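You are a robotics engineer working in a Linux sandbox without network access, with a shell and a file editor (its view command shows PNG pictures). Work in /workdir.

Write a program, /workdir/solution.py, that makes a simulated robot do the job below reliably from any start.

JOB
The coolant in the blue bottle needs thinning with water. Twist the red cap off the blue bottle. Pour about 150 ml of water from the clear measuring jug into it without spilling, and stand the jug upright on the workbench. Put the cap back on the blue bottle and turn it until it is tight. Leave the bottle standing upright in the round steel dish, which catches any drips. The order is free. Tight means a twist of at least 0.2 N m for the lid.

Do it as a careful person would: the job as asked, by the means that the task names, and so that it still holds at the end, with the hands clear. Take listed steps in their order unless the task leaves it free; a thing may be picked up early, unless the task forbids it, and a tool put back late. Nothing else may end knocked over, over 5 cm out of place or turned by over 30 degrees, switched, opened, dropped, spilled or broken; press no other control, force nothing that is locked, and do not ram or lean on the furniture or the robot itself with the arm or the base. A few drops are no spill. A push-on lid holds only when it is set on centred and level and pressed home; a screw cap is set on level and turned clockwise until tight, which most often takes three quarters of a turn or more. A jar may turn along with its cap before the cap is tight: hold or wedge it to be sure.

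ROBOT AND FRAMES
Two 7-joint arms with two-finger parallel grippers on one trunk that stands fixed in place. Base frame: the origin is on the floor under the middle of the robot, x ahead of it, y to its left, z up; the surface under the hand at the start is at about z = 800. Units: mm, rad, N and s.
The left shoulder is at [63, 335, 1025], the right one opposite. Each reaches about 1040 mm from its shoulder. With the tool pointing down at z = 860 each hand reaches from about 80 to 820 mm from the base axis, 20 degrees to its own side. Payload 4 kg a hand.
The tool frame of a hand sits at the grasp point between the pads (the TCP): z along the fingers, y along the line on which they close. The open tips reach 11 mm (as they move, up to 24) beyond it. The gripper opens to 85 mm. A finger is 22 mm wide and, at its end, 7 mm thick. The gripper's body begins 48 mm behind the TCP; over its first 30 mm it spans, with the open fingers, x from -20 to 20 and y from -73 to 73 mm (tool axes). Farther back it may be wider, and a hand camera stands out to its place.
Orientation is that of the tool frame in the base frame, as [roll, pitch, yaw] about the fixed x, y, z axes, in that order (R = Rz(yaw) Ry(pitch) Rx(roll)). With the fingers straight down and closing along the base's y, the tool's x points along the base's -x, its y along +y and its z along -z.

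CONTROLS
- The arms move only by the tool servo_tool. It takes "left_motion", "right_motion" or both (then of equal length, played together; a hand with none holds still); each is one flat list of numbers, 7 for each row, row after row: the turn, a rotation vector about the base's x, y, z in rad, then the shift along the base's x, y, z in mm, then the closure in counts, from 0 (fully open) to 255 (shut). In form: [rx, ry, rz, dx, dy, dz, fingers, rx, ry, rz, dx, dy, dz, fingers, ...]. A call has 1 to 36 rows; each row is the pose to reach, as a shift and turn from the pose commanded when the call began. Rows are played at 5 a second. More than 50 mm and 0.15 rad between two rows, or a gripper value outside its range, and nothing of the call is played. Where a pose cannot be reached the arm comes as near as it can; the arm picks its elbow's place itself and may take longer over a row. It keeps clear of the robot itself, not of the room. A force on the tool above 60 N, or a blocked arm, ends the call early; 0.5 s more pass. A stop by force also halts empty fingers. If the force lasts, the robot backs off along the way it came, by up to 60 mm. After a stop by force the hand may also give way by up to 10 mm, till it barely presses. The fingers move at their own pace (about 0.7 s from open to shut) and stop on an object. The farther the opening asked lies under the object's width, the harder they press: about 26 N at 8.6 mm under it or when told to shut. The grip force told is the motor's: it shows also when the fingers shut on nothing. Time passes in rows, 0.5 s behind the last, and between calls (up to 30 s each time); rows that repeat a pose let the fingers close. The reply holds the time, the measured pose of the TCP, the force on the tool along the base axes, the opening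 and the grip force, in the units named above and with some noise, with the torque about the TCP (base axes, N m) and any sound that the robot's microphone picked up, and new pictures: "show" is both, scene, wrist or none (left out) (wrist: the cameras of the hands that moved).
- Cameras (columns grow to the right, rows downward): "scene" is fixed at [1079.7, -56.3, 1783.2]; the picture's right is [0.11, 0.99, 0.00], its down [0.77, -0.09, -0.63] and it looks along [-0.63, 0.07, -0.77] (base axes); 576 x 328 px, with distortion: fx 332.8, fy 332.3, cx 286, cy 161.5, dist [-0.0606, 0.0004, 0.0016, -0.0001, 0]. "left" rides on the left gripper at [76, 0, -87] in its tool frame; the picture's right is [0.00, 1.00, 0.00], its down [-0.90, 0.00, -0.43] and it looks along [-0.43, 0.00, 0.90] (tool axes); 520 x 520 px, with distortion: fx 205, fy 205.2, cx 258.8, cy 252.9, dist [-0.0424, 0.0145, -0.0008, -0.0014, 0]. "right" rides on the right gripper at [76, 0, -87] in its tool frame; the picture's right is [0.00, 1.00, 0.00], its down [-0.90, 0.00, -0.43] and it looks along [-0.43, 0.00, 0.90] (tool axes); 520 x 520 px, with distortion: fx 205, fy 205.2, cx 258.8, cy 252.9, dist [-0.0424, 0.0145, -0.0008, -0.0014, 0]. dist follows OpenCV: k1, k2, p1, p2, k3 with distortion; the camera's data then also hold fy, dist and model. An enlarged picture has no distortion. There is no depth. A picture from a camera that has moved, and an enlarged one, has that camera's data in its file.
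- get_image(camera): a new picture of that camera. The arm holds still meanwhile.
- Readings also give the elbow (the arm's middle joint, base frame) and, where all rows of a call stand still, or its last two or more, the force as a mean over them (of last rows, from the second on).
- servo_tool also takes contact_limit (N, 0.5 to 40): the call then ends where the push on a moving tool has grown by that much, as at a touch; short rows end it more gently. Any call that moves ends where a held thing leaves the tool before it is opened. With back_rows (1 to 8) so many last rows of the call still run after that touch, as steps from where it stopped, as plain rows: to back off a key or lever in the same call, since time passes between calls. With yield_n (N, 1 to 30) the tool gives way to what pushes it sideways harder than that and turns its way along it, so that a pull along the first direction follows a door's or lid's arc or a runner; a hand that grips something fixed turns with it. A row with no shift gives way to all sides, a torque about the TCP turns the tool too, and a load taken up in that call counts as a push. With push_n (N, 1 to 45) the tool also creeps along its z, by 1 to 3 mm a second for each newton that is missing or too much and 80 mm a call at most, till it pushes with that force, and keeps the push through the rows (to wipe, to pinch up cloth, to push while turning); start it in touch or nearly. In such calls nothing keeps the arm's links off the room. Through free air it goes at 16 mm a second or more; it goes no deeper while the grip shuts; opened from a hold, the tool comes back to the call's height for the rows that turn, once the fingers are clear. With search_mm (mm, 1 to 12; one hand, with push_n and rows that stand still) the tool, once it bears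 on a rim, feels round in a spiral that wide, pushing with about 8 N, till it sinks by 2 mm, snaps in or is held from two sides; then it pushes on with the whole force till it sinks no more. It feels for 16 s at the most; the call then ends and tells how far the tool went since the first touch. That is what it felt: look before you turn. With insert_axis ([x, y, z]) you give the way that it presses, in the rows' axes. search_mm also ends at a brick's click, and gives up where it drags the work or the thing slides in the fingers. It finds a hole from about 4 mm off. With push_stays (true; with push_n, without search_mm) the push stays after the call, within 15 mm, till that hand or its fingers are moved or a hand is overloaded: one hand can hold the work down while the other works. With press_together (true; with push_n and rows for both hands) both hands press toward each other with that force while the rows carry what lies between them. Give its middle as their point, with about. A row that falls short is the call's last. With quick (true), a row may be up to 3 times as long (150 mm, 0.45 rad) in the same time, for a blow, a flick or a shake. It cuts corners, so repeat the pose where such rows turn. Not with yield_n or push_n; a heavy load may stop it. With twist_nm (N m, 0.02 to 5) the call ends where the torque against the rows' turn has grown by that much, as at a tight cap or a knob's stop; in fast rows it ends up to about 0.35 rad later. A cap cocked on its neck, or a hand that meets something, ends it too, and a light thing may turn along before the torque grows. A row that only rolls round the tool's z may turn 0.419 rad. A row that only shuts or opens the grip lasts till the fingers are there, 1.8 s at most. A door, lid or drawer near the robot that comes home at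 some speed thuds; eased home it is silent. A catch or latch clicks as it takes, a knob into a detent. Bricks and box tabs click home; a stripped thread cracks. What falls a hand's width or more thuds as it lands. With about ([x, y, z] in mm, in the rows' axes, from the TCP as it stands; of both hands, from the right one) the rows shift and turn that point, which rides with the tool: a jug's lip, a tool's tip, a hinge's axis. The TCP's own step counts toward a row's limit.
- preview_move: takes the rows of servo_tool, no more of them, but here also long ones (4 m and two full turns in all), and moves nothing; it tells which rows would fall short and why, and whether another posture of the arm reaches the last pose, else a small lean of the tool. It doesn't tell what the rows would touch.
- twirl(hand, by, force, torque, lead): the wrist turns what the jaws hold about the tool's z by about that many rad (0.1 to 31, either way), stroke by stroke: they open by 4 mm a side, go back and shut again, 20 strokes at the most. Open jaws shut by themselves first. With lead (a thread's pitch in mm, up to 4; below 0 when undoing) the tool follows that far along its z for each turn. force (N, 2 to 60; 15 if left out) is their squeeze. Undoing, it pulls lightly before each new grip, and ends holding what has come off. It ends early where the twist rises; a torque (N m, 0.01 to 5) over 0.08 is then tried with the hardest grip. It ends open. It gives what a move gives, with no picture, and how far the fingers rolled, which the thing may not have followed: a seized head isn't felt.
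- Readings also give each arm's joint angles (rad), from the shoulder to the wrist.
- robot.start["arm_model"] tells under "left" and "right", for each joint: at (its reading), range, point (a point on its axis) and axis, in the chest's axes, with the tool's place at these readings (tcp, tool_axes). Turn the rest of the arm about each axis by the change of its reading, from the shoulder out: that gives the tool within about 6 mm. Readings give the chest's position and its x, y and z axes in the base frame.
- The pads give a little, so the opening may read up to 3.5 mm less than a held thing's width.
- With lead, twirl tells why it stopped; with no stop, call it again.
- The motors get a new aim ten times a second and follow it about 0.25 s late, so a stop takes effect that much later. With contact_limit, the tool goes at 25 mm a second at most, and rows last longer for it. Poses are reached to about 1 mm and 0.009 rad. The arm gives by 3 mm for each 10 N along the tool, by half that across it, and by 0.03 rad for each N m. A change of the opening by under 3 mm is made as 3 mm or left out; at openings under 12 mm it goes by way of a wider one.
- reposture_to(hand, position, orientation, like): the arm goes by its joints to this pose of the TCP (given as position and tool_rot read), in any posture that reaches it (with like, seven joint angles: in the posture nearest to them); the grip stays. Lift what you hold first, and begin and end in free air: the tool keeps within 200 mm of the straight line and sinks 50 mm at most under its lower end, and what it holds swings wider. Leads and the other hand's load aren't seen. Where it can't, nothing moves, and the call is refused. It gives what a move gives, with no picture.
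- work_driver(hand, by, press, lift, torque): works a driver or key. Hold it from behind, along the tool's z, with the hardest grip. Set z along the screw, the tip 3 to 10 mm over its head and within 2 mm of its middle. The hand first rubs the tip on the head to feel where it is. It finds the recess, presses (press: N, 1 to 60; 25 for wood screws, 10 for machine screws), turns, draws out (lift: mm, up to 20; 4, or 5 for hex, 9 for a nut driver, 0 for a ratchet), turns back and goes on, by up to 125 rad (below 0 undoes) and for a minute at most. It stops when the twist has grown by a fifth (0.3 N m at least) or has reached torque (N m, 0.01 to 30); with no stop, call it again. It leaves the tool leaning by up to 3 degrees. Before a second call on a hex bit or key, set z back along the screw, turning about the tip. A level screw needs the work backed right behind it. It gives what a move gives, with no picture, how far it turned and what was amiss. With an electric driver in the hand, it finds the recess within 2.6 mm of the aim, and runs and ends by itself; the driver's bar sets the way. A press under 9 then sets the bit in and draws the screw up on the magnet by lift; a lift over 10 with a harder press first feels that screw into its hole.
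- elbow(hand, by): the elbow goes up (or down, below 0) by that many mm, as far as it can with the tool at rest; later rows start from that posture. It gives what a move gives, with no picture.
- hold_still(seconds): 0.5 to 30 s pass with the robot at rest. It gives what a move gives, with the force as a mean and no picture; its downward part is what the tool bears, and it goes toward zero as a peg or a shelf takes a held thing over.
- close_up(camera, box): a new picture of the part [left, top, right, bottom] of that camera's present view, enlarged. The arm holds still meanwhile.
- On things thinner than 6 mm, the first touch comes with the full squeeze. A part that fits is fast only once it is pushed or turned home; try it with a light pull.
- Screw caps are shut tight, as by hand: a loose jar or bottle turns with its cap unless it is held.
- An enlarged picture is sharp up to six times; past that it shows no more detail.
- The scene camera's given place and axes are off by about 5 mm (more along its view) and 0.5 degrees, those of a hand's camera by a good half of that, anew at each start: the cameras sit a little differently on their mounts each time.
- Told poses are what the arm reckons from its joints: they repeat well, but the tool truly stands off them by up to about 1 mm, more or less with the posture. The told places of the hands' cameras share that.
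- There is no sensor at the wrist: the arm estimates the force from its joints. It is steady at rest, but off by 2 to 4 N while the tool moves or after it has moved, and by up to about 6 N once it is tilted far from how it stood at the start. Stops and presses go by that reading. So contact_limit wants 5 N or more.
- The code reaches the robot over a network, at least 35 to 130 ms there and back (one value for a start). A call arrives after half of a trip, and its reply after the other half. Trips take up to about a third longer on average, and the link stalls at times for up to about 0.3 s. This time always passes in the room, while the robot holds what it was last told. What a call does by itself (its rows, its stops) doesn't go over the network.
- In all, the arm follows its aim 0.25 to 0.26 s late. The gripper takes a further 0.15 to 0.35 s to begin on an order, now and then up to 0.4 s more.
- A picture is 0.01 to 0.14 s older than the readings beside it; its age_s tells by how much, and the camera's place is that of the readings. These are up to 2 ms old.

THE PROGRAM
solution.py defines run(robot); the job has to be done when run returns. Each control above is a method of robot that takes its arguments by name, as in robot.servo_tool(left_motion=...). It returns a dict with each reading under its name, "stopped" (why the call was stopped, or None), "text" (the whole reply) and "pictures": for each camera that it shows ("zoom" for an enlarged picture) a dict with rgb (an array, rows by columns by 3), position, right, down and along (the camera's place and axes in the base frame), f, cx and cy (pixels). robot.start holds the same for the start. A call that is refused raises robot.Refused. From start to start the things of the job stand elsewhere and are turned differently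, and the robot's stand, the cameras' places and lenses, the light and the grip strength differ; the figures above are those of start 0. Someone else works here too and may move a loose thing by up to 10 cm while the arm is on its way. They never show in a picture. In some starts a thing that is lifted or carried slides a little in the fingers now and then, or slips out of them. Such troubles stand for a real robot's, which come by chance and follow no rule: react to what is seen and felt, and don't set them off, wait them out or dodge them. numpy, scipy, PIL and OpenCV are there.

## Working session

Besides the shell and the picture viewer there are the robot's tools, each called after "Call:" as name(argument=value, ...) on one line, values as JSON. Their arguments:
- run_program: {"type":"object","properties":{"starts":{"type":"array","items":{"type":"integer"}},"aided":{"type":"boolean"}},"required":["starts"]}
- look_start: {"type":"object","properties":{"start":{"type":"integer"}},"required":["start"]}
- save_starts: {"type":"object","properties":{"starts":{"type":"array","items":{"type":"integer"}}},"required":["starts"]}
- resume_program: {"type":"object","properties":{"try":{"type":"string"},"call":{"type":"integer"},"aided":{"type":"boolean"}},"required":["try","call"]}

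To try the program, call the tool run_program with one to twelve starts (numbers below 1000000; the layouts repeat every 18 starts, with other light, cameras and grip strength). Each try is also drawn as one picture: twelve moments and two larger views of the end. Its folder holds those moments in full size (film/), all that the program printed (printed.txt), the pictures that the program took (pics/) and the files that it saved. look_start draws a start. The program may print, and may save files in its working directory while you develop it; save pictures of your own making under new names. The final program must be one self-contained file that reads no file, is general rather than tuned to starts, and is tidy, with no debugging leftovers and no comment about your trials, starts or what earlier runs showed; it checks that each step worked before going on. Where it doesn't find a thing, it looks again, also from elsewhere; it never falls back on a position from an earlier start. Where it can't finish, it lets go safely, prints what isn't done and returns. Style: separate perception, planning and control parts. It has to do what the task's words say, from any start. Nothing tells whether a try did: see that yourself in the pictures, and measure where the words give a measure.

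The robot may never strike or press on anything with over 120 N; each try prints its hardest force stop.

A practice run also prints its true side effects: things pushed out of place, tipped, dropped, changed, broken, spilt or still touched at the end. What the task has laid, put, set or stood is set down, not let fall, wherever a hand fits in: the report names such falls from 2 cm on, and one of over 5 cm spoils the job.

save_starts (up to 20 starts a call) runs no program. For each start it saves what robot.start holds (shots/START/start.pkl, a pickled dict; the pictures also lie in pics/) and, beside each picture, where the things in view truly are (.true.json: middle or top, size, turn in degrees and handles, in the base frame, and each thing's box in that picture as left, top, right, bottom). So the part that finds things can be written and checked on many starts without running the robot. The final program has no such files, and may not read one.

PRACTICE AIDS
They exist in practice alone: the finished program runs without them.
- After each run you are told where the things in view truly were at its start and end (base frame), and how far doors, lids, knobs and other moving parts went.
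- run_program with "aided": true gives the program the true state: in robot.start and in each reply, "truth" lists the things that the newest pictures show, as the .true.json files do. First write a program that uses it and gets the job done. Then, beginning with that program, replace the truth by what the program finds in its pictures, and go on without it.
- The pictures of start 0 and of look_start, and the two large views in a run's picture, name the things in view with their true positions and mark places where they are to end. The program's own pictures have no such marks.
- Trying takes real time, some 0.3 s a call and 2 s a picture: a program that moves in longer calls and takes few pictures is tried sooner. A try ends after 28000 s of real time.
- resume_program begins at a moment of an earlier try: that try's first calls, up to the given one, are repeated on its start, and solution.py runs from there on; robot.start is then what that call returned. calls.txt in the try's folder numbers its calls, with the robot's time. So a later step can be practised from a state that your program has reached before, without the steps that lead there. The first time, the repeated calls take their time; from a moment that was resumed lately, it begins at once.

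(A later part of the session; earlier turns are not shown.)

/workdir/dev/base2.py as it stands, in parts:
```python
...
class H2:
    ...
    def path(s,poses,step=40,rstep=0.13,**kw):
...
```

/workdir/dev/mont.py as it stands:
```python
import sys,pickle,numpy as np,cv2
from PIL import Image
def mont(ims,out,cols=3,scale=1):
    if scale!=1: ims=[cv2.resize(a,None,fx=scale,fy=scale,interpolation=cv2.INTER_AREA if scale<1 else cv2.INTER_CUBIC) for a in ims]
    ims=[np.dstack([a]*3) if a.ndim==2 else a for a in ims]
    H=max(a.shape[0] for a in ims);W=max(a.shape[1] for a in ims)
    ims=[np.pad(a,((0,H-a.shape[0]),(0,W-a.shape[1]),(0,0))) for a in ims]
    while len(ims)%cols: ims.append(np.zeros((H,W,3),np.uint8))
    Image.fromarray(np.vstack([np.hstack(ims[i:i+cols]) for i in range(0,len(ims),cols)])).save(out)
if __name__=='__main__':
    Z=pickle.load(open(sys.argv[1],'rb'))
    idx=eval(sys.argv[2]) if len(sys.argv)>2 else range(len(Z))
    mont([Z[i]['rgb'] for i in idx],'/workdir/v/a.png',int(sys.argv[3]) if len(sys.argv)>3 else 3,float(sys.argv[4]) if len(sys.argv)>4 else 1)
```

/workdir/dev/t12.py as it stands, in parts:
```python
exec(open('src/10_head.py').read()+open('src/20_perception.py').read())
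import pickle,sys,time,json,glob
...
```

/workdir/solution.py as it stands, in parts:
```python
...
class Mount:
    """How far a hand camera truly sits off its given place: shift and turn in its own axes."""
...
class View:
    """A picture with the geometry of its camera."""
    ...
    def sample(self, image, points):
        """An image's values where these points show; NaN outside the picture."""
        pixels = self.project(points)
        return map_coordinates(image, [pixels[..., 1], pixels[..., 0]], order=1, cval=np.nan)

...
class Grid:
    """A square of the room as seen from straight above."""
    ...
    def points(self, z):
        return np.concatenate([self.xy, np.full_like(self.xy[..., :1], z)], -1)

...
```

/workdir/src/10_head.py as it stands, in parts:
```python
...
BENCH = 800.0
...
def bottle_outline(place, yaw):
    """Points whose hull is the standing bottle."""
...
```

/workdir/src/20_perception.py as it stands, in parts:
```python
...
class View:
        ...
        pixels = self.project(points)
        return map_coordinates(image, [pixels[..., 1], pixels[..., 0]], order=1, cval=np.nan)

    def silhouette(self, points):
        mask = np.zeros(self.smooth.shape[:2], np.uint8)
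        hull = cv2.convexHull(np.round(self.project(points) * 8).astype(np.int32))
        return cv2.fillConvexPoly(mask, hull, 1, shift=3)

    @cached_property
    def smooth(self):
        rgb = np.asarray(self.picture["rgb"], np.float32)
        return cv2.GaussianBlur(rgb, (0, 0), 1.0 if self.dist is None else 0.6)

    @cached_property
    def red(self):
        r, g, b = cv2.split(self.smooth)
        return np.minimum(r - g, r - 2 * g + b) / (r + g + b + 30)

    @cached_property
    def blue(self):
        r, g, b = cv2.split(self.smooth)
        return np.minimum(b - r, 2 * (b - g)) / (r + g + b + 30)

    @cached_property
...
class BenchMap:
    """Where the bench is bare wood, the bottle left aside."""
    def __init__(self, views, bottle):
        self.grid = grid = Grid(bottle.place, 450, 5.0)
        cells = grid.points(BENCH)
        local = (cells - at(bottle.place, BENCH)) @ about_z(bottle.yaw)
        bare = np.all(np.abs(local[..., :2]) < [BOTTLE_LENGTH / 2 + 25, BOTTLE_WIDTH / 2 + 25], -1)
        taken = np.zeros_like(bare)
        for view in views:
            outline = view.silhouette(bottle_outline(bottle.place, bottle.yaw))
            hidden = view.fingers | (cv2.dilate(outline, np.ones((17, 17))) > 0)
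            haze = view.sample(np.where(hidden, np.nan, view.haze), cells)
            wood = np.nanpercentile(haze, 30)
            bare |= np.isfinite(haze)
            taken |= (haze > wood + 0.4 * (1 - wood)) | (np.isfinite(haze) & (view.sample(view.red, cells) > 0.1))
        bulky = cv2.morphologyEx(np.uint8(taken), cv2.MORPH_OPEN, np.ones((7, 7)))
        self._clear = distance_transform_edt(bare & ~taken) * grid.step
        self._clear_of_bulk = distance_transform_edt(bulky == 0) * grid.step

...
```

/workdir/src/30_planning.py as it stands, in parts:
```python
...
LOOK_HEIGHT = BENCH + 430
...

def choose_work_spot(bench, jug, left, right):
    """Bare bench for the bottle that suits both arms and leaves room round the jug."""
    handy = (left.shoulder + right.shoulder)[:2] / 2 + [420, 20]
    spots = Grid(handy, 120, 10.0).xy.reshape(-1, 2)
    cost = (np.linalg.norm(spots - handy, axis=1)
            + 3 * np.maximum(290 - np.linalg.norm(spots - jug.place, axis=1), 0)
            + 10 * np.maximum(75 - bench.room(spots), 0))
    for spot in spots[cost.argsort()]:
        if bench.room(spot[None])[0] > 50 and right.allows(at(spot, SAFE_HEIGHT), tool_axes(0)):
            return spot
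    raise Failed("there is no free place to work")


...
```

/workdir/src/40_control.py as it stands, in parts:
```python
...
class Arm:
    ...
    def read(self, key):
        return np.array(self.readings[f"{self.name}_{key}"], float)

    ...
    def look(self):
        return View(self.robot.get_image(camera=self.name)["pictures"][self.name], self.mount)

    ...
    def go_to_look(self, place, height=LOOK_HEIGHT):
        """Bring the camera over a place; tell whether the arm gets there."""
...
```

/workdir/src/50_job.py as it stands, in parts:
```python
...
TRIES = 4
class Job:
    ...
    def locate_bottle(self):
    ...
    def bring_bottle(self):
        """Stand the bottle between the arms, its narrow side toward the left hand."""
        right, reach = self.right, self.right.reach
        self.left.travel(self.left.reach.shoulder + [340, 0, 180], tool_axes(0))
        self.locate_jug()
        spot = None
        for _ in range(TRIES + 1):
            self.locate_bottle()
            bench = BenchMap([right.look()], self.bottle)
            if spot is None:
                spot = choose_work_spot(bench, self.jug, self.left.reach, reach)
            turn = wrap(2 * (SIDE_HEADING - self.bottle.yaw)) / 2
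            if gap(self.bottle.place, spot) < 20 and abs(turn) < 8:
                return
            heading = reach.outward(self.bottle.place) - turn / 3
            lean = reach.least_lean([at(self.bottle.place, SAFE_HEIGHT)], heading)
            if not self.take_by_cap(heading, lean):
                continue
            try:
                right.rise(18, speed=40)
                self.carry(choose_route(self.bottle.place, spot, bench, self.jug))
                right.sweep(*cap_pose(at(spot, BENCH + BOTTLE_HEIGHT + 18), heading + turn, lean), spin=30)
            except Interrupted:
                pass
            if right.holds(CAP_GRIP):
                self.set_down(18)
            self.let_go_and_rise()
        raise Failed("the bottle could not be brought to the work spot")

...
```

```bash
        self.locate_bottle()
        if not self.take_by_cap(heading, lean):
            raise Failed("the bottle could not be taken")
        right.rise(18, speed=40)
        via, _ = choose_route(self.bottle.place, self.dish, bench, self.jug)
        short = self.dish + 150 * unit(via - self.dish)
        self.carry([short] if gap(via, self.dish) < 150 else [via, short])
        right.look_closely(at(self.dish, BENCH + DISH_HEIGHT), 140)
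        right.rise(lift - 18, speed=60)
        self.carry([self.dish])
        right.look_closely(at(self.dish, BENCH + DISH_HEIGHT), 140)
        self.set_down(lift - DISH_FLOOR, depth=DISH_FLOOR + 8)
        self.let_go_and_rise()
        right.go_to_look(self.dish)
        right.look_closely(at(self.dish, BENCH + DISH_HEIGHT), 140)

    def do(self):
        self.bring_bottle()
        bench = BenchMap([self.right.look()], self.bottle)
        self.calibrate_camera()
        self.hold_bottle()
        self.left.look_closely(at(self.bottle.place, BENCH + BOTTLE_HEIGHT + 5), 40)
        self.uncap()
        self.park_cap(bench)
        self.left.look_closely(at(self.bottle.place, BENCH + BOTTLE_HEIGHT + 5), 40)
        print("poured", self.pour(DOSE))
        self.recap()
        self.stand_in_dish()


def run(robot):
    Job(robot).do()
E
cat > src/90_dev.py <<'E'


# ---- development overlay ----
import pickle, inspect as _inspect, traceback as _tb, time as _time
_LOG = []; _T = {}; _OUT = []
def _say(*a):
    _OUT.append(' '.join(str(x) for x in a))
def _truth(reply):
    for t in reply.get('truth') or []:
        if t['name'] == 'lid' and t['centre'][0] > 1000: continue
        _T[t['name']] = t
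def _caller():
    names = [f.function for f in _inspect.stack()[2:9] if f.function not in ('wrapped', 'places', '<genexpr>', '<listcomp>', 'do', 'run', '_run', 'search')]
    return '<'.join(names[:4])
def _brief(n):
    t = _T.get(n)
    return None if t is None else (t['centre'], t.get('yaw'), t.get('tilt'))
class _Spy:
    def __init__(s, robot): s.r = robot; s.start = robot.start; s.Refused = robot.Refused; s.n = 0; s.t = 0; _truth(robot.start)
    def __getattr__(s, k):
        f = getattr(s.r, k)
        def call(**kw):
            o = f(**kw); s.n += 1; _truth(o); s.t = o.get('time') or s.t
            ex = [l[:230] for l in o['text'].split('\n') if not l.startswith(('left_', 'right_', 'chest', 'time', 'truth', 'stopped in', 'stops so', 'hardest')) and 'joints allow' not in l]
            if k in ('get_image', 'close_up'): ex = []
            if o.get('stopped') or ex:
                _say(f'  [{s.n} t{s.t:.0f}]', k, _caller(), '|', (o.get('stopped') or '')[:110], ex, 'R', o.get('right_position'), o.get('right_opening'))
            for h in ('left', 'right'):
                if o.get(h + '_elbow') and o[h + '_elbow'][2] < 990: _say('  LOW ELBOW', h, o[h + '_elbow'], _caller())
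            return o
        return call
def _wrap_look(name):
    old = getattr(Arm, name)
    def wrapped(self, *a):
        v = old(self, *a)
        _LOG.append(dict(tag=_caller(), arm=self.name, kind=name, pic=v.picture, args=a, mount=self.mount.error.copy(), truth=dict(_T), n=self.robot.n,
                         readings={k: x for k, x in self.readings.items() if k.startswith(('left_', 'right_'))}))
        return v
    setattr(Arm, name, wrapped)
_wrap_look('look'); _wrap_look('look_closely')
def _jug_true():
    J = _T['measuring jug']; yaw = J['yaw'] + 180
    return np.array(J['centre'][:2]) + 14 * toward(yaw)[:2], yaw
def _wrap_step(name):
    old = getattr(Job, name)
    def wrapped(self, *a, **k):
        r = old(self, *a, **k); info = ''
        if 'coolant bottle' in _T:
            if name in ('locate_bottle', 'calibrate_camera', 'take_by_cap', 'hold_bottle'):
                B = _T['coolant bottle']; info = f"err {(self.bottle.place - B['centre'][:2]).round(1)} {wrap(2 * (self.bottle.yaw - B['yaw'])) / 2:.1f} {_brief('coolant bottle')}"
            if name in ('locate_jug', 'hover_over_jug'):
                c, yaw = _jug_true(); info = f"err {(self.jug.place - c).round(1)} {wrap(self.jug.yaw - yaw):.1f} s{self.jug.score:.2f} {_brief('measuring jug')}"
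            if name == 'locate_dish': info = f"err {(self.dish - _T['steel parts dish']['centre'][:2]).round(1)}"
            if name == 'locate_loose_cap': info = f"err {(self.cap - _T['lid']['centre'][:2]).round(1)} {_brief('lid')}"
            if name == 'recap': info = f"{_brief('lid')} {_brief('coolant bottle')}"
        if name == 'calibrate_camera': info += f" mount {(self.right.mount.error * [1, 1, 1, 57.3, 57.3, 57.3]).round(2)}"
        if name == 'hold_bottle': info += f" {self.left.read('joint angles').round(2)} {self.left.read('elbow')} {self.left.read('opening')} {self.left.read('gripper_force')}"
        if name == 'take_jug': info += f" q {self.right.read('joint angles').round(2)} {self.right.read('opening')} {self.right.read('gripper_force')}"
        if name == 'park_cap': info += f" at {self.cap}"
        _say(f'[{self.right.robot.n} t{self.right.robot.t:.0f}]', name, np.round(r, 1) if isinstance(r, float) else r, info)
        return r
    setattr(Job, name, wrapped)
for _n in ('locate_bottle locate_jug locate_dish locate_loose_cap take_by_cap bring_bottle calibrate_camera hold_bottle uncap park_cap '
           'fetch_cap recap hover_over_jug take_jug pour stand_in_dish').split():
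    if hasattr(Job, _n): _wrap_step(_n)
_run = run
def run(robot):
    t0 = _time.process_time()
    try:
        _run(_Spy(robot))
    except Exception:
        _say(_tb.format_exc()); print(_tb.format_exc()[-300:])
    finally:
        _say('cpu', round(_time.process_time() - t0, 1))
        open('log.txt', 'w').write('\n'.join(_OUT) + '\n')
        pickle.dump(_LOG, open('views.pkl', 'wb'))
E
cat > build.sh <<'E'
#!/bin/sh
cd /workdir
if [ "$1" = final ]; then cat src/[1-5]0_*.py > solution.py; else cat src/[1-5]0_*.py src/90_dev.py $2 > solution.py; fi
python3 -c "import solution"
E
chmod +x build.sh; ./build.sh dev
cat > dev/t14.py <<'E'
import sys; sys.path.insert(0,'/workdir'); sys.path.insert(0,'dev')
from solution import *
import pickle,json,glob
from mont import mont
def thing(T,n): return next((t for t in T if t['name']==n),None)
ims=[]
print([ (l,round(volume_at_level(l)),tilt_that_keeps(volume_at_level(l))) for l in (25,35,45,55,65)])
for s in range(18):
    d=pickle.load(open(f'shots/{s}/start.pkl','rb')); T=[]
    for f in glob.glob(f'shots/{s}/pics/*.true.json'):
        x=json.load(open(f)); T+=x['things'] if isinstance(x,dict) else x
    B=thing(T,'coolant bottle'); J=thing(T,'measuring jug'); yaw=J['yaw']+180; c=np.array(J['centre'][:2])+14*toward(yaw)[:2]; D=np.array(thing(T,'steel parts dish')['centre'][:2])
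    V=[View(d['pictures'][k],Mount()) for k in('right','left')]; R=Reach(d,'right'); L=Reach(d,'left')
    g=Grid(R.shoulder[:2]+[500,150],450,4.)
    js=[round(gap(p,c)) for v in V for p in [p for p in likely_jugs(v,g) if 230<gap(p,R.shoulder)<700][:2]]
    b=Bottle(np.array(B['centre'][:2]),B['yaw']); jug=Jug(c,yaw,1)
    m=BenchMap(V,b); spot=choose_work_spot(m,jug,L,R); cs=choose_cap_spot(m,Bottle(spot,-95),jug,R)
    print(s,js,spot.round(),cs[0].round(),round(cs[1]),choose_route(b.place,spot,m,jug)[0].round(),choose_route(spot,D,m,jug)[0].round(),R.least_lean([at(b.place,SAFE_HEIGHT)],R.outward(b.place)),R.least_lean([at(D,1101)],R.outward(D)))
    ims.append(np.clip(m._clear*2+(m._clear>0)*60,0,255).astype(np.uint8))
print(R.shoulder,R.span,R.hand)
mont(ims,'v/a.png',6,1.5)
E
python3 dev/t14.py
```

```text
[(25, 168, 64.14022802176729), (35, 249, 59.88475323400453), (45, 332, 56.069502007601315), (55, 417, 52.4999760898519), (65, 504, 48.972498960641964)]
0 [220, 12, 20] [480.  90.] [370. -50.] 135 [502.  21.] [578. -15.] 0 10
1 [15, 238, 285, 223] [450. 130.] [450. -70.] 140 [513.  78.] [627. -30.] 5 25
2 [9, 389, 23, 231] [500.  80.] [ 620. -100.] -92 [459.   8.] [620. -46.] 0 20
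3 [4, 400, 31, 239] [470. -30.] [600. -50.] -24 [508.  37.] [622. -75.] 10 25
4 [5, 449, 162, 223] [480.  20.] [ 350. -120.] -95 [512. -68.] [644. -78.] 0 30
5 [0, 122, 20, 144] [480.  20.] [580. -80.] -5 [ 488. -120.] [ 603. -100.] 0 15
6 [12, 234, 19, 205] [480.  40.] [ 440. -140.] 131 [487. -25.] [627. -40.] 0 25
7 [5, 332, 12, 374] [480.  20.] [ 560. -100.] -20 [434. -46.] [578. -50.] 0 10
8 [8, 331, 34, 296] [480.  60.] [ 480. -100.] -92 [480. -20.] [594. -56.] 0 15
9 [191, 8, 240, 26] [480.  20.] [350. -20.] 160 [455. -69.] [ 578. -100.] 0 10
10 [4, 184, 32, 291] [480.  20.] [ 550. -110.] -80 [432. -39.] [ 578. -100.] 0 10
11 [9, 449, 221, 6] [430.  60.] [540. -20.] 2 [421.  54.] [552. -65.] 0 10
12 [2, 370, 19, 177] [440. 140.] [600. -80.] -84 [436.  63.] [582. -15.] 0 15
13 [6, 399, 22, 165] [460.  20.] [580. -30.] -34 [520.  69.] [632. -77.] 15 30
14 [6, 205, 8, 240] [460.  60.] [ 370. -150.] 134 [459.  51.] [594. -85.] 0 15
15 [227, 4, 20, 336] [480.  20.] [350. -20.] 160 [464. -74.] [590. -70.] 0 15
16 [6, 32, 139] [480.  50.] [ 590. -190.] -93 [490. -21.] [602. -85.] 0 15
17 [7, 233, 24, 174] [480.  20.] [ 400. -120.] -95 [513. -65.] [622. -74.] 0 25
[  59.934 -330.012 1024.9  ] 710.2466392281216 309.5010985440924
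```

View /workdir/v/a.png

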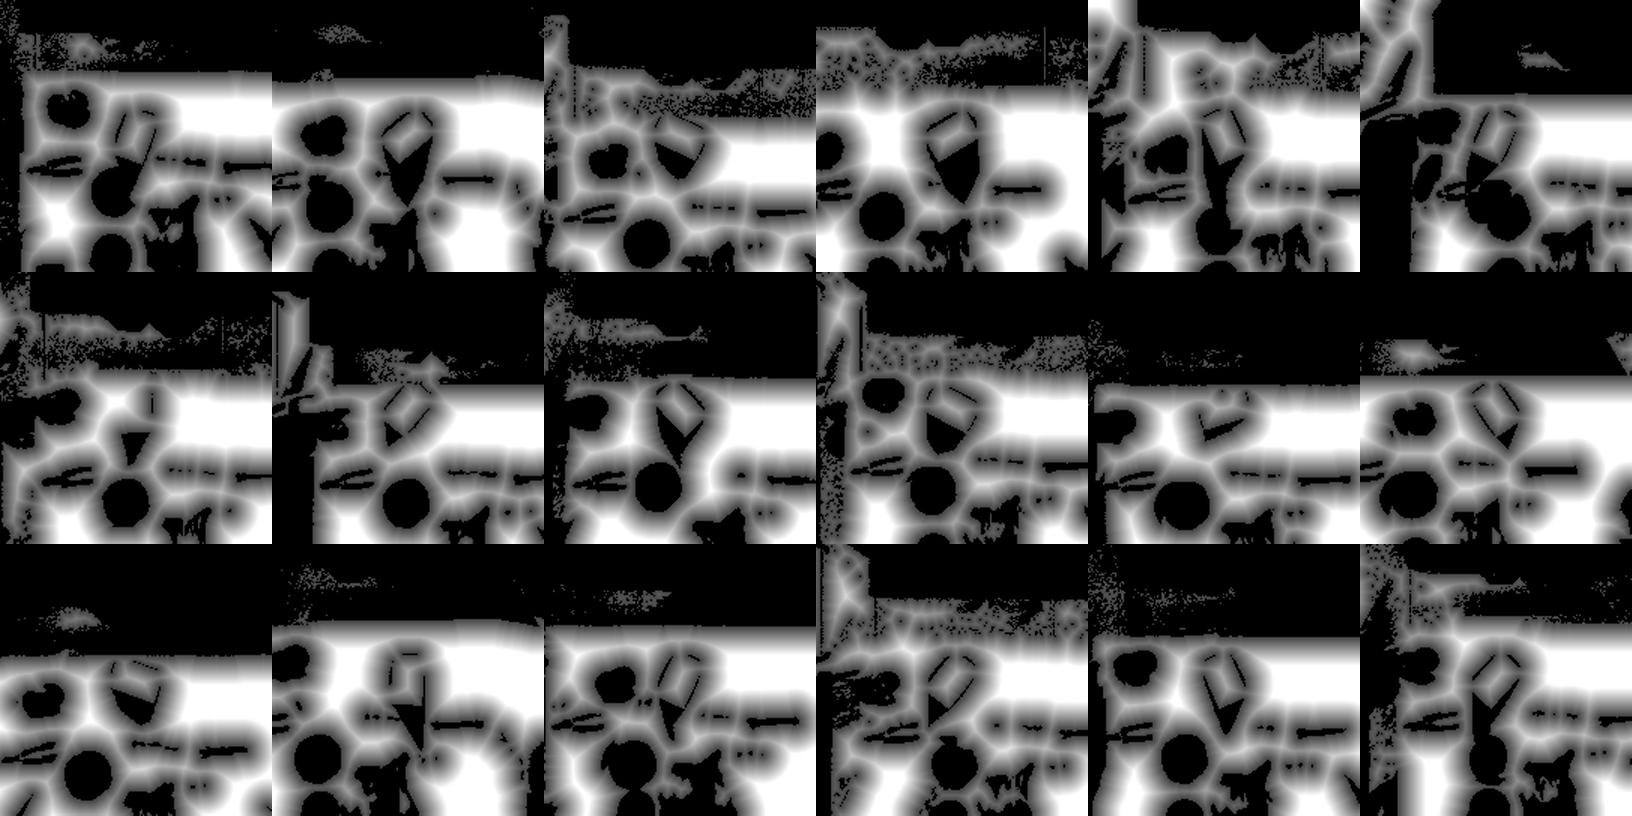

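```bash
cd /workdir; cat > dev/t15.py <<'E'
import sys; sys.path.insert(0,'/workdir'); sys.path.insert(0,'dev')
from solution import *
import pickle,json,glob
from mont import mont
def thing(T,n): return next((t for t in T if t['name']==n),None)
ims=[]
for s in range(18):
    d=pickle.load(open(f'shots/{s}/start.pkl','rb')); T=[]
    for f in glob.glob(f'shots/{s}/pics/*.true.json'):
        x=json.load(open(f)); T+=x['things'] if isinstance(x,dict) else x
    e=thing(T,'workbench')['top'][0]-407.5
    for k in ('right',):
        v=View(d['pictures'][k],Mount()); r,g,b=cv2.split(v.smooth+2)
        def st(x0,x1):
            P=np.stack(np.meshgrid(np.arange(x0,x1,4),np.arange(-350,250,4),[800.]),-1).reshape(-1,3)
            return ' '.join(str(np.nanpercentile(v.sample(c,P),q).round(2)) for c,q in ((np.log(r/g),[25,50,75]),(np.log(g/b),[25,50,75]),(g/100,[50])))
        print(s,k,'wood',st(e+20,e+200),'| floor',st(e-120,e-40))
        ims.append(np.clip(v.sample(np.log(r/g)*2+np.log(g/b),Grid([500,-100],400,3.).points(800))*250,0,255).astype(np.uint8))
mont(ims,'v/a.png',6,1)
E
python3 dev/t15.py 2>/dev/null
```

```text
0 right wood [0.06 0.07 0.08] [0.23 0.26 0.29] [1.43] | floor [-0.03 -0.02 -0.01] [0.18 0.19 0.22] [0.75]
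1 right wood [0.09 0.1  0.12] [0.26 0.29 0.32] [1.53] | floor [-0. -0.  0.] [0.18 0.18 0.19] [1.]
2 right wood [0.08 0.1  0.11] [0.24 0.31 0.33] [1.49] | floor [-0.01 -0.01 -0.  ] [0.22 0.23 0.24] [0.9]
3 right wood [0.14 0.16 0.18] [0.31 0.35 0.41] [1.19] | floor [0.05 0.05 0.06] [0.25 0.26 0.27] [0.75]
4 right wood [0.08 0.09 0.1 ] [0.29 0.31 0.34] [1.69] | floor [-0.01 -0.01  0.08] [0.24 0.24 0.35] [0.94]
5 right wood [0.1  0.11 0.12] [0.36 0.38 0.41] [1.51] | floor [-0.01 -0.01 -0.  ] [0.26 0.27 0.27] [0.89]
6 right wood [0.08 0.09 0.1 ] [0.24 0.28 0.31] [1.29] | floor [-0.02 -0.01 -0.  ] [0.2  0.21 0.22] [0.74]
7 right wood [0.09 0.1  0.12] [0.24 0.27 0.31] [1.82] | floor [0.01 0.01 0.02] [0.21 0.22 0.24] [0.97]
8 right wood [0.05 0.06 0.07] [0.28 0.3  0.34] [1.48] | floor [-0.05 -0.04 -0.04] [0.21 0.21 0.22] [1.05]
9 right wood [0.09 0.1  0.11] [0.27 0.3  0.34] [1.96] | floor [-0.    0.    0.01] [0.22 0.23 0.24] [1.12]
10 right wood [0.08 0.09 0.11] [0.28 0.31 0.34] [1.56] | floor [-0.02 -0.01 -0.01] [0.2  0.21 0.22] [0.87]
11 right wood [0.05 0.06 0.08] [0.16 0.2  0.25] [1.52] | floor [-0.03 -0.02 -0.01] [0.16 0.17 0.19] [0.79]
12 right wood [0.02 0.04 0.05] [0.15 0.23 0.27] [1.57] | floor [-0.07 -0.06 -0.06] [0.15 0.16 0.17] [0.89]
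13 right wood [0.07 0.09 0.1 ] [0.24 0.27 0.3 ] [1.45] | floor [-0.02 -0.01 -0.  ] [0.18 0.19 0.2 ] [0.92]
14 right wood [0.08 0.09 0.1 ] [0.25 0.28 0.3 ] [1.65] | floor [-0.02 -0.02 -0.01] [0.18 0.19 0.2 ] [0.92]
15 right wood [0.14 0.15 0.17] [0.34 0.37 0.41] [1.37] | floor [0.04 0.04 0.06] [0.24 0.25 0.27] [0.8]
16 right wood [0.07 0.08 0.09] [0.29 0.31 0.34] [1.45] | floor [-0.04 -0.03 -0.02] [0.19 0.2  0.22] [1.02]
17 right wood [0.04 0.05 0.06] [0.27 0.29 0.34] [1.83] | floor [-0.06 -0.05 -0.05] [0.21 0.22 0.22] [1.07]
```

View /workdir/v/a.png

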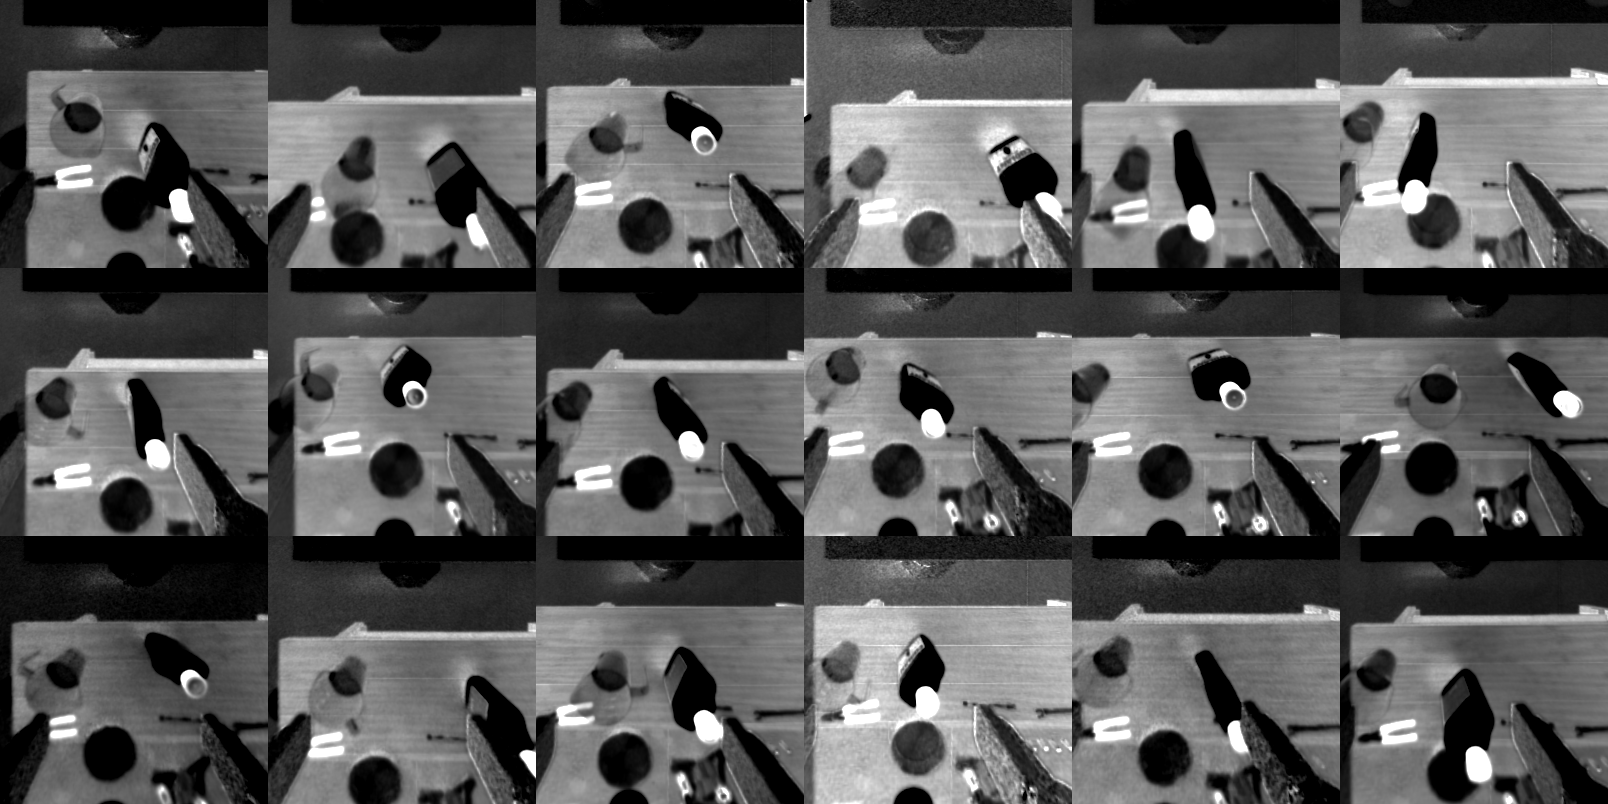

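```bash
cd /workdir; python3 - <<'E'
p='src/20_perception.py'; s=open(p).read()
a=s.index("        cells = grid.points(BENCH)\n        local"); b=s.index("        bulky = cv2")
s=s[:a]+'''        cells = grid.points(BENCH)
        distance = np.linalg.norm(grid.xy - bottle.place, axis=-1)
        bare, taken = distance < 130, np.zeros(distance.shape, bool)
        for view in views:
            outline = view.silhouette(bottle_outline(bottle.place, bottle.yaw))
            hidden = view.fingers | (cv2.dilate(outline, np.ones((17, 17))) > 0)
            warmth = cv2.blur(view.sample(np.where(hidden, np.nan, view.warmth), cells), (1, 1))
            wood = np.nanpercentile(warmth[distance < 200], 55)
            bare |= np.isfinite(warmth)
            taken |= (warmth < wood - 0.065) | (warmth > wood + 0.25)
        count, labels = cv2.connectedComponents(np.uint8(taken))
        taken &= np.bincount(labels.ravel(), minlength=count)[labels] > 4
'''.replace("cv2.blur(view.sample(np.where(hidden, np.nan, view.warmth), cells), (1, 1))","view.sample(np.where(hidden, np.nan, view.warmth), cells)")+s[b:]
s=s.replace('''    @cached_property
    def fingers(self):''','''    @cached_property
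    def warmth(self):
        """Red against green: higher on wood than on steel or on the floor."""
        r, g, _ = cv2.split(cv2.GaussianBlur(self.smooth, (0, 0), 0.7))
        return np.log((r + 2) / (g + 2))

    @cached_property
    def fingers(self):''')
open(p,'w').write(s)
p='src/30_planning.py'; s=open(p).read()
s=s.replace('''def choose_work_spot(bench, jug, left, right):
    """Bare bench for the bottle that suits both arms and leaves room round the jug."""
    handy = (left.shoulder + right.shoulder)[:2] / 2 + [420, 20]
''','''def handy_place(left, right):
    return (left.shoulder + right.shoulder)[:2] / 2 + [420, 20]


def choose_work_spot(bench, jug, left, right):
    """Bare bench for the bottle that suits both arms and leaves room round the jug."""
    handy = handy_place(left, right)
''')
open(p,'w').write(s)
p='src/50_job.py'; s=open(p).read()
s=s.replace('''        spot = None
        for _ in range(TRIES + 1):
            self.locate_bottle()
            bench = BenchMap([right.look()], self.bottle)
            if spot is None:
                spot = choose_work_spot(bench, self.jug, self.left.reach, reach)
''','''        self.locate_bottle()
        views = [right.look()]
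        right.go_to_look(handy_place(self.left.reach, reach), LOOK_HEIGHT + 60)
        bench = BenchMap(views + [right.look()], self.bottle)
        spot = choose_work_spot(bench, self.jug, self.left.reach, reach)
        for _ in range(TRIES + 1):
            self.locate_bottle()
''')
open(p,'w').write(s)
E
./build.sh dev
```

```text
(no output)
```

Call:
run_program(starts=[20,31], aided=true)

```text
start 20: the program ran to its end; ended at 226 s after 89 calls; force stops 0; side effects: water jug is still touched; motor oil is still touched; picture: runs/014_start20/film.png
truly, at the start (base frame, mm): coolant bottle middle [417.0, -64.0, 911.0], turned -115.0 degrees; measuring jug middle [482.0, -258.0, 872.0], turned 97.0 degrees; workbench top [783.0, 276.0, 800.0], turned -90.0 degrees; steel parts dish middle [739.0, -172.0, 821.0], turned -85.0 degrees; lid middle [417.0, -64.0, 1015.0], turned -115.0 degrees
truly, at the end (base frame, mm): coolant bottle middle [481.0, 20.0, 911.0], turned -94.0 degrees; measuring jug middle [484.0, -252.0, 874.0], turned 104.0 degrees; workbench top [783.0, 276.0, 800.0], turned -90.0 degrees; steel parts dish middle [739.0, -172.0, 821.0], turned -85.0 degrees; lid middle [591.0, -60.0, 811.0], turned -2.0 degrees; extension bar middle [652.0, 50.0, 807.0], turned 2.0 degrees; new pump inlet nut middle [761.0, 43.0, 937.0], turned to -0.0 degrees (shut 0.0, open 360.0); pliers middle [672.0, -362.0, 808.0], turned -82.0 degrees; spanner middle [675.0, 280.0, 804.0], turned -86.0 degrees; socket middle [769.0, 172.0, 813.0], turned -55.0 degrees; socket middle [765.0, 208.0, 813.0], turned -75.0 degrees; socket middle [769.0, 244.0, 813.0], turned -95.0 degrees; new pump middle [850.0, 50.0, 876.0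], turned 110.0 degrees; socket middle [765.0, 280.0, 813.0], turned -115.0 degrees
truly, parts that move: new pump inlet nut turns from 0 (shut) to 360 (open) degrees: -0 at the start, -0 to -0 on the way, -0 at the end
^^^^^^^^^^^^^^^^^^^^^^^^^^^^^^^^^^^^^^^
  File "solution.py", line 767, in follow
    stopped = self._play(poses, speed, spin)
  File "solution.py", line 762, in _play
    raise Interrupted(f"the {self.name} hand fell short of its pose")
<run_path>.Interrupted: the right hand fell short of its pose

start 31: the program ran to its end; ended at 315 s after 136 calls; force stops 0; side effects: none; picture: runs/014_start31/film.png
truly, at the start (base frame, mm): coolant bottle middle [579.0, 118.0, 911.0], turned 176.0 degrees; measuring jug middle [522.0, -243.0, 872.0], turned 27.0 degrees; workbench top [833.0, 276.0, 800.0], turned -90.0 degrees; steel parts dish middle [803.0, -174.0, 821.0], turned -172.0 degrees; lid middle [579.0, 118.0, 1015.0], turned 176.0 degrees
truly, at the end (base frame, mm): coolant bottle middle [808.0, -175.0, 925.0], turned -96.0 degrees; measuring jug middle [521.0, -244.0, 872.0], turned 26.0 degrees; workbench top [833.0, 276.0, 800.0], turned -90.0 degrees; steel parts dish middle [803.0, -174.0, 821.0], turned -172.0 degrees; lid middle [808.0, -175.0, 1029.0], turned 83.0 degrees; new pump inlet nut middle [811.0, 43.0, 937.0], turned to -0.0 degrees (shut 0.0, open 360.0); new pump soap barb middle [903.0, -35.0, 880.0], slid to 0.0 (shut 0.0, open 0.0); new pump middle [900.0, 50.0, 876.0], turned 110.0 degrees; pliers middle [722.0, -362.0, 808.0], turned -82.0 degrees; extension bar middle [702.0, 50.0, 807.0], turned 2.0 degrees; spanner middle [725.0, 280.0, 804.0], turned -86.0 degrees; funnel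 middle [1020.0, -180.0, 862.0], turned -60.0 degrees; socket middle [815.0, 208.0, 813.0], turned -75.0 degrees; socket middle [819.0, 172.0, 813.0], turned -55.0 degrees; lid middle [1185.0, -205.0, 1015.0], turned -80.0 degrees; socket middle [819.0, 244.0, 813.0], turned -95.0 degrees
truly, parts that move: new pump inlet nut turns from 0 (shut) to 360 (open) degrees: -0 at the start, -0 to -0 on the way, -0 at the end; new pump soap barb slides from 0 (shut) to 0 (open) mm: 0 at the start, 0 to 0 on the way, 0 at the end
poured 166.4158678633963
```

```bash
cd /workdir; cat runs/014_start31/log.txt | cut -c1-420; echo; cat runs/014_start20/log.txt | cut -c1-520
```

```text
[5 t19] locate_jug None err [-4.2  2.2] 0.5 s0.99 ([522.0, -243.0, 872.0], 27.0, 0)
[7 t22] locate_bottle None err [-4.1  0.1] -0.5 ([579.0, 118.0, 911.0], 176.0, 0)
[12 t26] locate_bottle None err [-4.3  0. ] -0.5 ([579.0, 118.0, 911.0], 176.0, 0)
[17 t34] take_by_cap True err [-3.4  0.5] -0.5 ([579.0, 119.0, 912.0], 176.0, 1)
  [22 t44] servo_tool _servo<_play<feel<set_down | stopped in row 8 (right hand): the force on the tool changed by as much as was asked; the commanded pose now l [] R [480.8, 36.2, 1028.6] 39.7
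[26 t50] locate_bottle None err [-4.9  0.7] 0.5 ([481.0, 42.0, 911.0], -95.0, 0)
[26 t50] bring_bottle None 
[34 t62] calibrate_camera None err [-1.2  0.2] 0.5 ([481.0, 42.0, 911.0], -95.0, 0) mount [0.71 1.   1.25 0.92 0.63 0.38]
[38 t77] hold_bottle None err [-0.2  0.2] 0.5 ([480.0, 42.0, 912.0], -95.0, 0) [-0.76  1.51 -1.12  1.8  -0.51  0.74  2.26] [ 357.   626.9 1055.9] 56.7 31.7
[44 t85] take_by_cap True err [-1.3 -0.3] 0.5 ([480.0, 42.0, 912.0], -95.0, 0)
  [45 t119] twirl twirl<uncap<<module> | it has come off its thread and is still held ['fingers rolled: -6.301', 'strokes: 4', 'stopped: it has come off its thread and is still held'] R [479.4, 42.3, 1036.8] 39.3
[46 t121] uncap None 
  [53 t144] servo_tool _servo<_play<feel<set_down | stopped in row 9 (right hand): the force on the tool changed by as much as was asked; the commanded pose now l [] R [589.0, -38.0, 823.4] 39.3
[55 t147] park_cap None  at [588.66134946 -38.31245425]
[61 t152] locate_jug None err [-0.  -1.3] -0.3 s0.99 ([522.0, -243.0, 872.0], 27.0, 0)
[64 t158] hover_over_jug 315.2 err [-2.3 -0.2] -0.1 s0.87 ([522.0, -243.0, 872.0], 27.0, 0)
[67 t164] take_jug 315.2  q [ 0.16  0.62 -0.1   1.39  0.06  1.13  1.78] 49.1 31.5
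  [88 t221] servo_tool _servo<_play<feel<set_down | stopped in row 6 (right hand): the force on the tool changed by as much as was asked; the commanded pose now l [] R [576.6, -214.8, 932.7] 48.3
[92 t225] hover_over_jug 148.8 err [-2.   1.2] -0.6 s0.85 ([521.0, -244.0, 872.0], 26.0, 0)
[92 t225] pour 166.4 
[95 t230] locate_loose_cap None err [ 1.4 -0.5] ([589.0, -38.0, 811.0], -2.0, 0)
[101 t239] fetch_cap None 
  [108 t277] twirl twirl<recap<<module> | the twist at the wrist rose to the torque asked for ['fingers rolled: 4.73', 'strokes: 4', 'stopped: the twist at the wrist rose to the torque asked for'] R [479.4, 42.4, 1023.5] 58.0
[111 t280] recap None ([480.0, 43.0, 1016.0], 83.0, 0) ([479.0, 43.0, 912.0], -96.0, 0)
[113 t284] locate_dish None err [ 2.1 -1.7]
[119 t291] locate_bottle None err [-0.2 -0.5] -0.5 ([479.0, 43.0, 911.0], -96.0, 0)
[124 t298] take_by_cap True err [-1.3 -0.7] -0.5 ([479.0, 43.0, 911.0], -96.0, 0)
  [132 t311] servo_tool _servo<_play<feel<set_down | stopped in row 8 (right hand): the force on the tool changed by as much as was asked; the commanded pose now l [] R [799.6, -176.5, 1042.8] 39.3
[136 t315] stand_in_dish None 
cpu 3.3

[6 t18] locate_jug None err [-1.3  3. ] -0.3 s1.00 ([482.0, -258.0, 872.0], 97.0, 0)
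[8 t20] locate_bottle None err [-2.4  0.7] -1.0 ([417.0, -64.0, 911.0], -115.0, 0)
[13 t24] locate_bottle None err [-3.   0.6] -1.0 ([417.0, -64.0, 911.0], -115.0, 0)
[18 t30] take_by_cap True err [-0.8  0.1] -1.0 ([416.0, -63.0, 912.0], -115.0, 1)
  [23 t38] servo_tool _servo<_play<feel<set_down | stopped in row 8 (right hand): the force on the tool changed by as much as was asked; the commanded pose now l [] R [480.3, 20.3, 1028.0] 39.7
[27 t43] locate_bottle None err [-3.1 -0.1] -0.5 ([482.0, 20.0, 911.0], -94.0, 0)
[27 t43] bring_bottle None 
[35 t56] calibrate_camera None err [0.1 0.1] -0.5 ([482.0, 20.0, 911.0], -94.0, 0) mount [ 0.94 -0.6  -4.4   0.31  0.38  0.1 ]
[39 t71] hold_bottle None err [1.1 0.1] -0.5 ([481.0, 20.0, 912.0], -94.0, 0) [-0.72  1.52 -1.13  1.79 -0.53  0.7   2.28] [ 370.   613.8 1050. ] 56.7 42.9
[45 t79] take_by_cap True err [ 0.1 -0.1] -0.5 ([481.0, 20.0, 912.0], -94.0, 0)
  [46 t114] twirl twirl<uncap<<module> | it has come off its thread and is still held ['fingers rolled: -6.301', 'strokes: 4', 'stopped: it has come off its thread and is still held'] R [481.4, 19.8, 1037.4] 39.2
[47 t115] uncap None 
  [54 t139] servo_tool _servo<_play<feel<set_down | stopped in row 8 (right hand): the force on the tool changed by as much as was asked; the commanded pose now l [] R [591.2, -59.7, 825.0] 39.2
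[56 t142] park_cap None  at [591.11124646 -60.11414599]
[62 t147] locate_jug None err [0.9 0.7] -0.4 s1.00 ([482.0, -258.0, 872.0], 97.0, 0)
[66 t156] hover_over_jug 294.0 err [ 0.4 -0.5] -0.7 s0.84 ([482.0, -258.0, 872.0], 97.0, 0)
[69 t162] take_jug 294.0  q [ 0.19  0.44 -0.17  1.72  0.08  0.99  2.87] 49.1 43.4
Traceback (most recent call last):
  File "solution.py", line 1284, in run
    _run(_Spy(robot))
    ~~~~^^^^^^^^^^^^^
  File "solution.py", line 1214, in run
    Job(robot).do()
    ~~~~~~~~~~~~~^^
  File "solution.py", line 1208, in do
    print("poured", self.pour(DOSE))
                    ~~~~~~~~~^^^^^^
  File "solution.py", line 1261, in wrapped
    r = old(self, *a, **k); info = ''
  File "solution.py", line 1166, in pour
    self.set_down(90)
    ~~~~~~~~~~~~~^^^^
  File "solution.py", line 955, in set_down
    self.right.rise(12 - expected, speed=60)
    ~~~~~~~~~~~~~~~^^^^^^^^^^^^^^^^^^^^^^^^^
  File "solution.py", line 775, in rise
    self.move(self.position + by * UP, speed=speed)
    ~~~~~~~~~^^^^^^^^^^^^^^^^^^^^^^^^^^^^^^^^^^^^^^
  File "solution.py", line 772, in move
    self.follow([(position, self.axes if axes is None else axes)], speed, spin)
    ~~~~~~~~~~~^^^^^^^^^^^^^^^^^^^^^^^^^^^^^^^^^^^^^^^^^^^^^^^^^^^^^^^^^^^^^^^^
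  File "solution.py", line 767, in follow
    stopped = self._play(poses, speed, spin)
  File "solution.py", line 762, in _play
    raise Interrupted(f"the {self.name} hand fell short of its pose")
<run_path>.Interrupted: the right hand fell short of its pose

cpu 2.6
```

View /workdir/runs/014_start31/film.png

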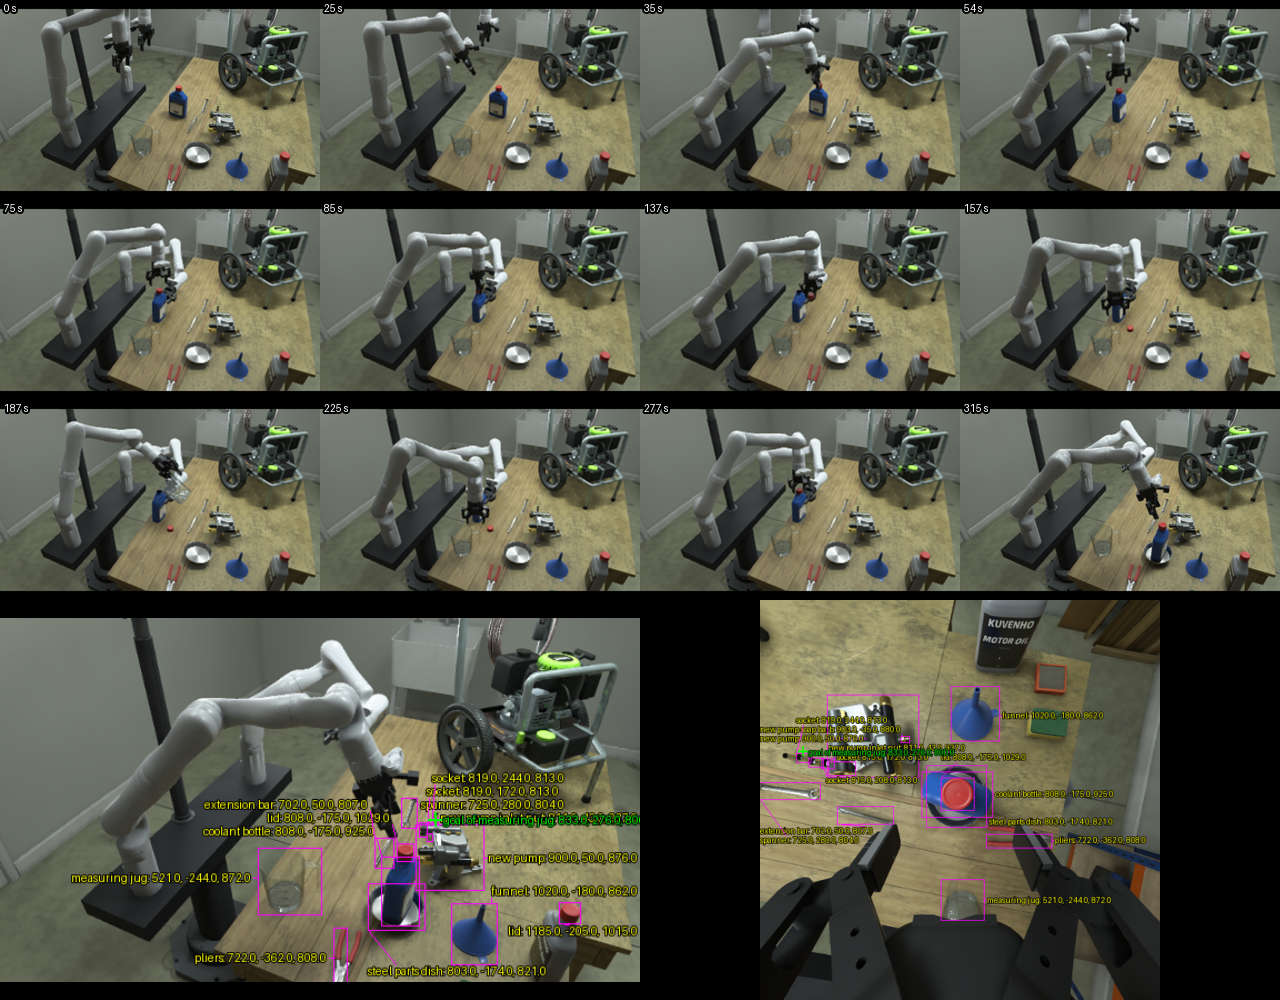

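```bash
cd /workdir; ls runs/014_start20; tail -5 runs/014_start20/calls.txt | cut -c1-700; python3 - <<'E'
import pickle,sys
sys.path.insert(0,'dev')
from mont import mont
L=pickle.load(open('runs/014_start31/views.pkl','rb'))
for i,l in enumerate(L): print(i,l['arm'],l['kind'],l['tag'],l['n'])
mont([l['pic']['rgb'] for l in L if l['arm']=='left']+[l['pic']['rgb'] for l in L[-3:-1]],'v/a.png',4,0.85)
E
```

```text
calls.txt
film
film.png
log.txt
pics
printed.txt
solution.py
views.pkl
85 209.9 s servo_tool
86 215.3 s servo_tool
87 221.3 s servo_tool
88 223.7 s servo_tool
89 226.2 s servo_tool
0 right look_closely inspect<locate_jug<bring_bottle 5
1 right look_closely inspect<locate_bottle<bring_bottle 7
2 right look bring_bottle<<module><_run_code 8
3 right look bring_bottle<<module><_run_code 10
4 right look_closely inspect<locate_bottle<bring_bottle 12
5 right look_closely sight_cap<take_by_cap<bring_bottle 14
6 right look_closely inspect<locate_bottle<bring_bottle 26
7 right look <module><_run_code<_run_module_as_main 27
8 right look_closely sight_cap<calibrate_camera<<module> 28
9 right look_closely sight_cap<calibrate_camera<<module> 30
10 right look_closely sight_cap<calibrate_camera<<module> 32
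11 right look_closely sight_cap<calibrate_camera<<module> 34
12 left look_closely <module><_run_code<_run_module_as_main 39
13 right look_closely sight_cap<take_by_cap<uncap 41
14 left look_closely <module><_run_code<_run_module_as_main 56
15 left look_closely pour<<module><_run_code 57
16 left look_closely pour<<module><_run_code 58
17 right look_closely inspect<locate_jug<take_jug<pour 61
18 right look_closely hover_over_jug<take_jug<pour 64
19 left look_closely pour<<module><_run_code 73
20 left look_closely pour<<module><_run_code 75
21 left look_closely pour<<module><_run_code 77
22 right look_closely hover_over_jug<pour 92
23 right look_closely sight_cap<inspect<locate_loose_cap<fetch_cap 95
24 right look_closely sight_cap<fetch_cap<recap 98
25 left look_closely recap<<module><_run_code 105
26 left look_closely recap<<module><_run_code 107
27 left look_closely recap<<module><_run_code 111
28 right look_closely inspect<locate_dish<stand_in_dish 113
29 right look stand_in_dish<<module><_run_code 114
30 right look_closely inspect<locate_bottle<stand_in_dish 119
31 right look_closely sight_cap<take_by_cap<stand_in_dish 121
32 right look_closely stand_in_dish<<module><_run_code 127
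33 right look_closely stand_in_dish<<module><_run_code 130
34 right look_closely stand_in_dish<<module><_run_code 136
```

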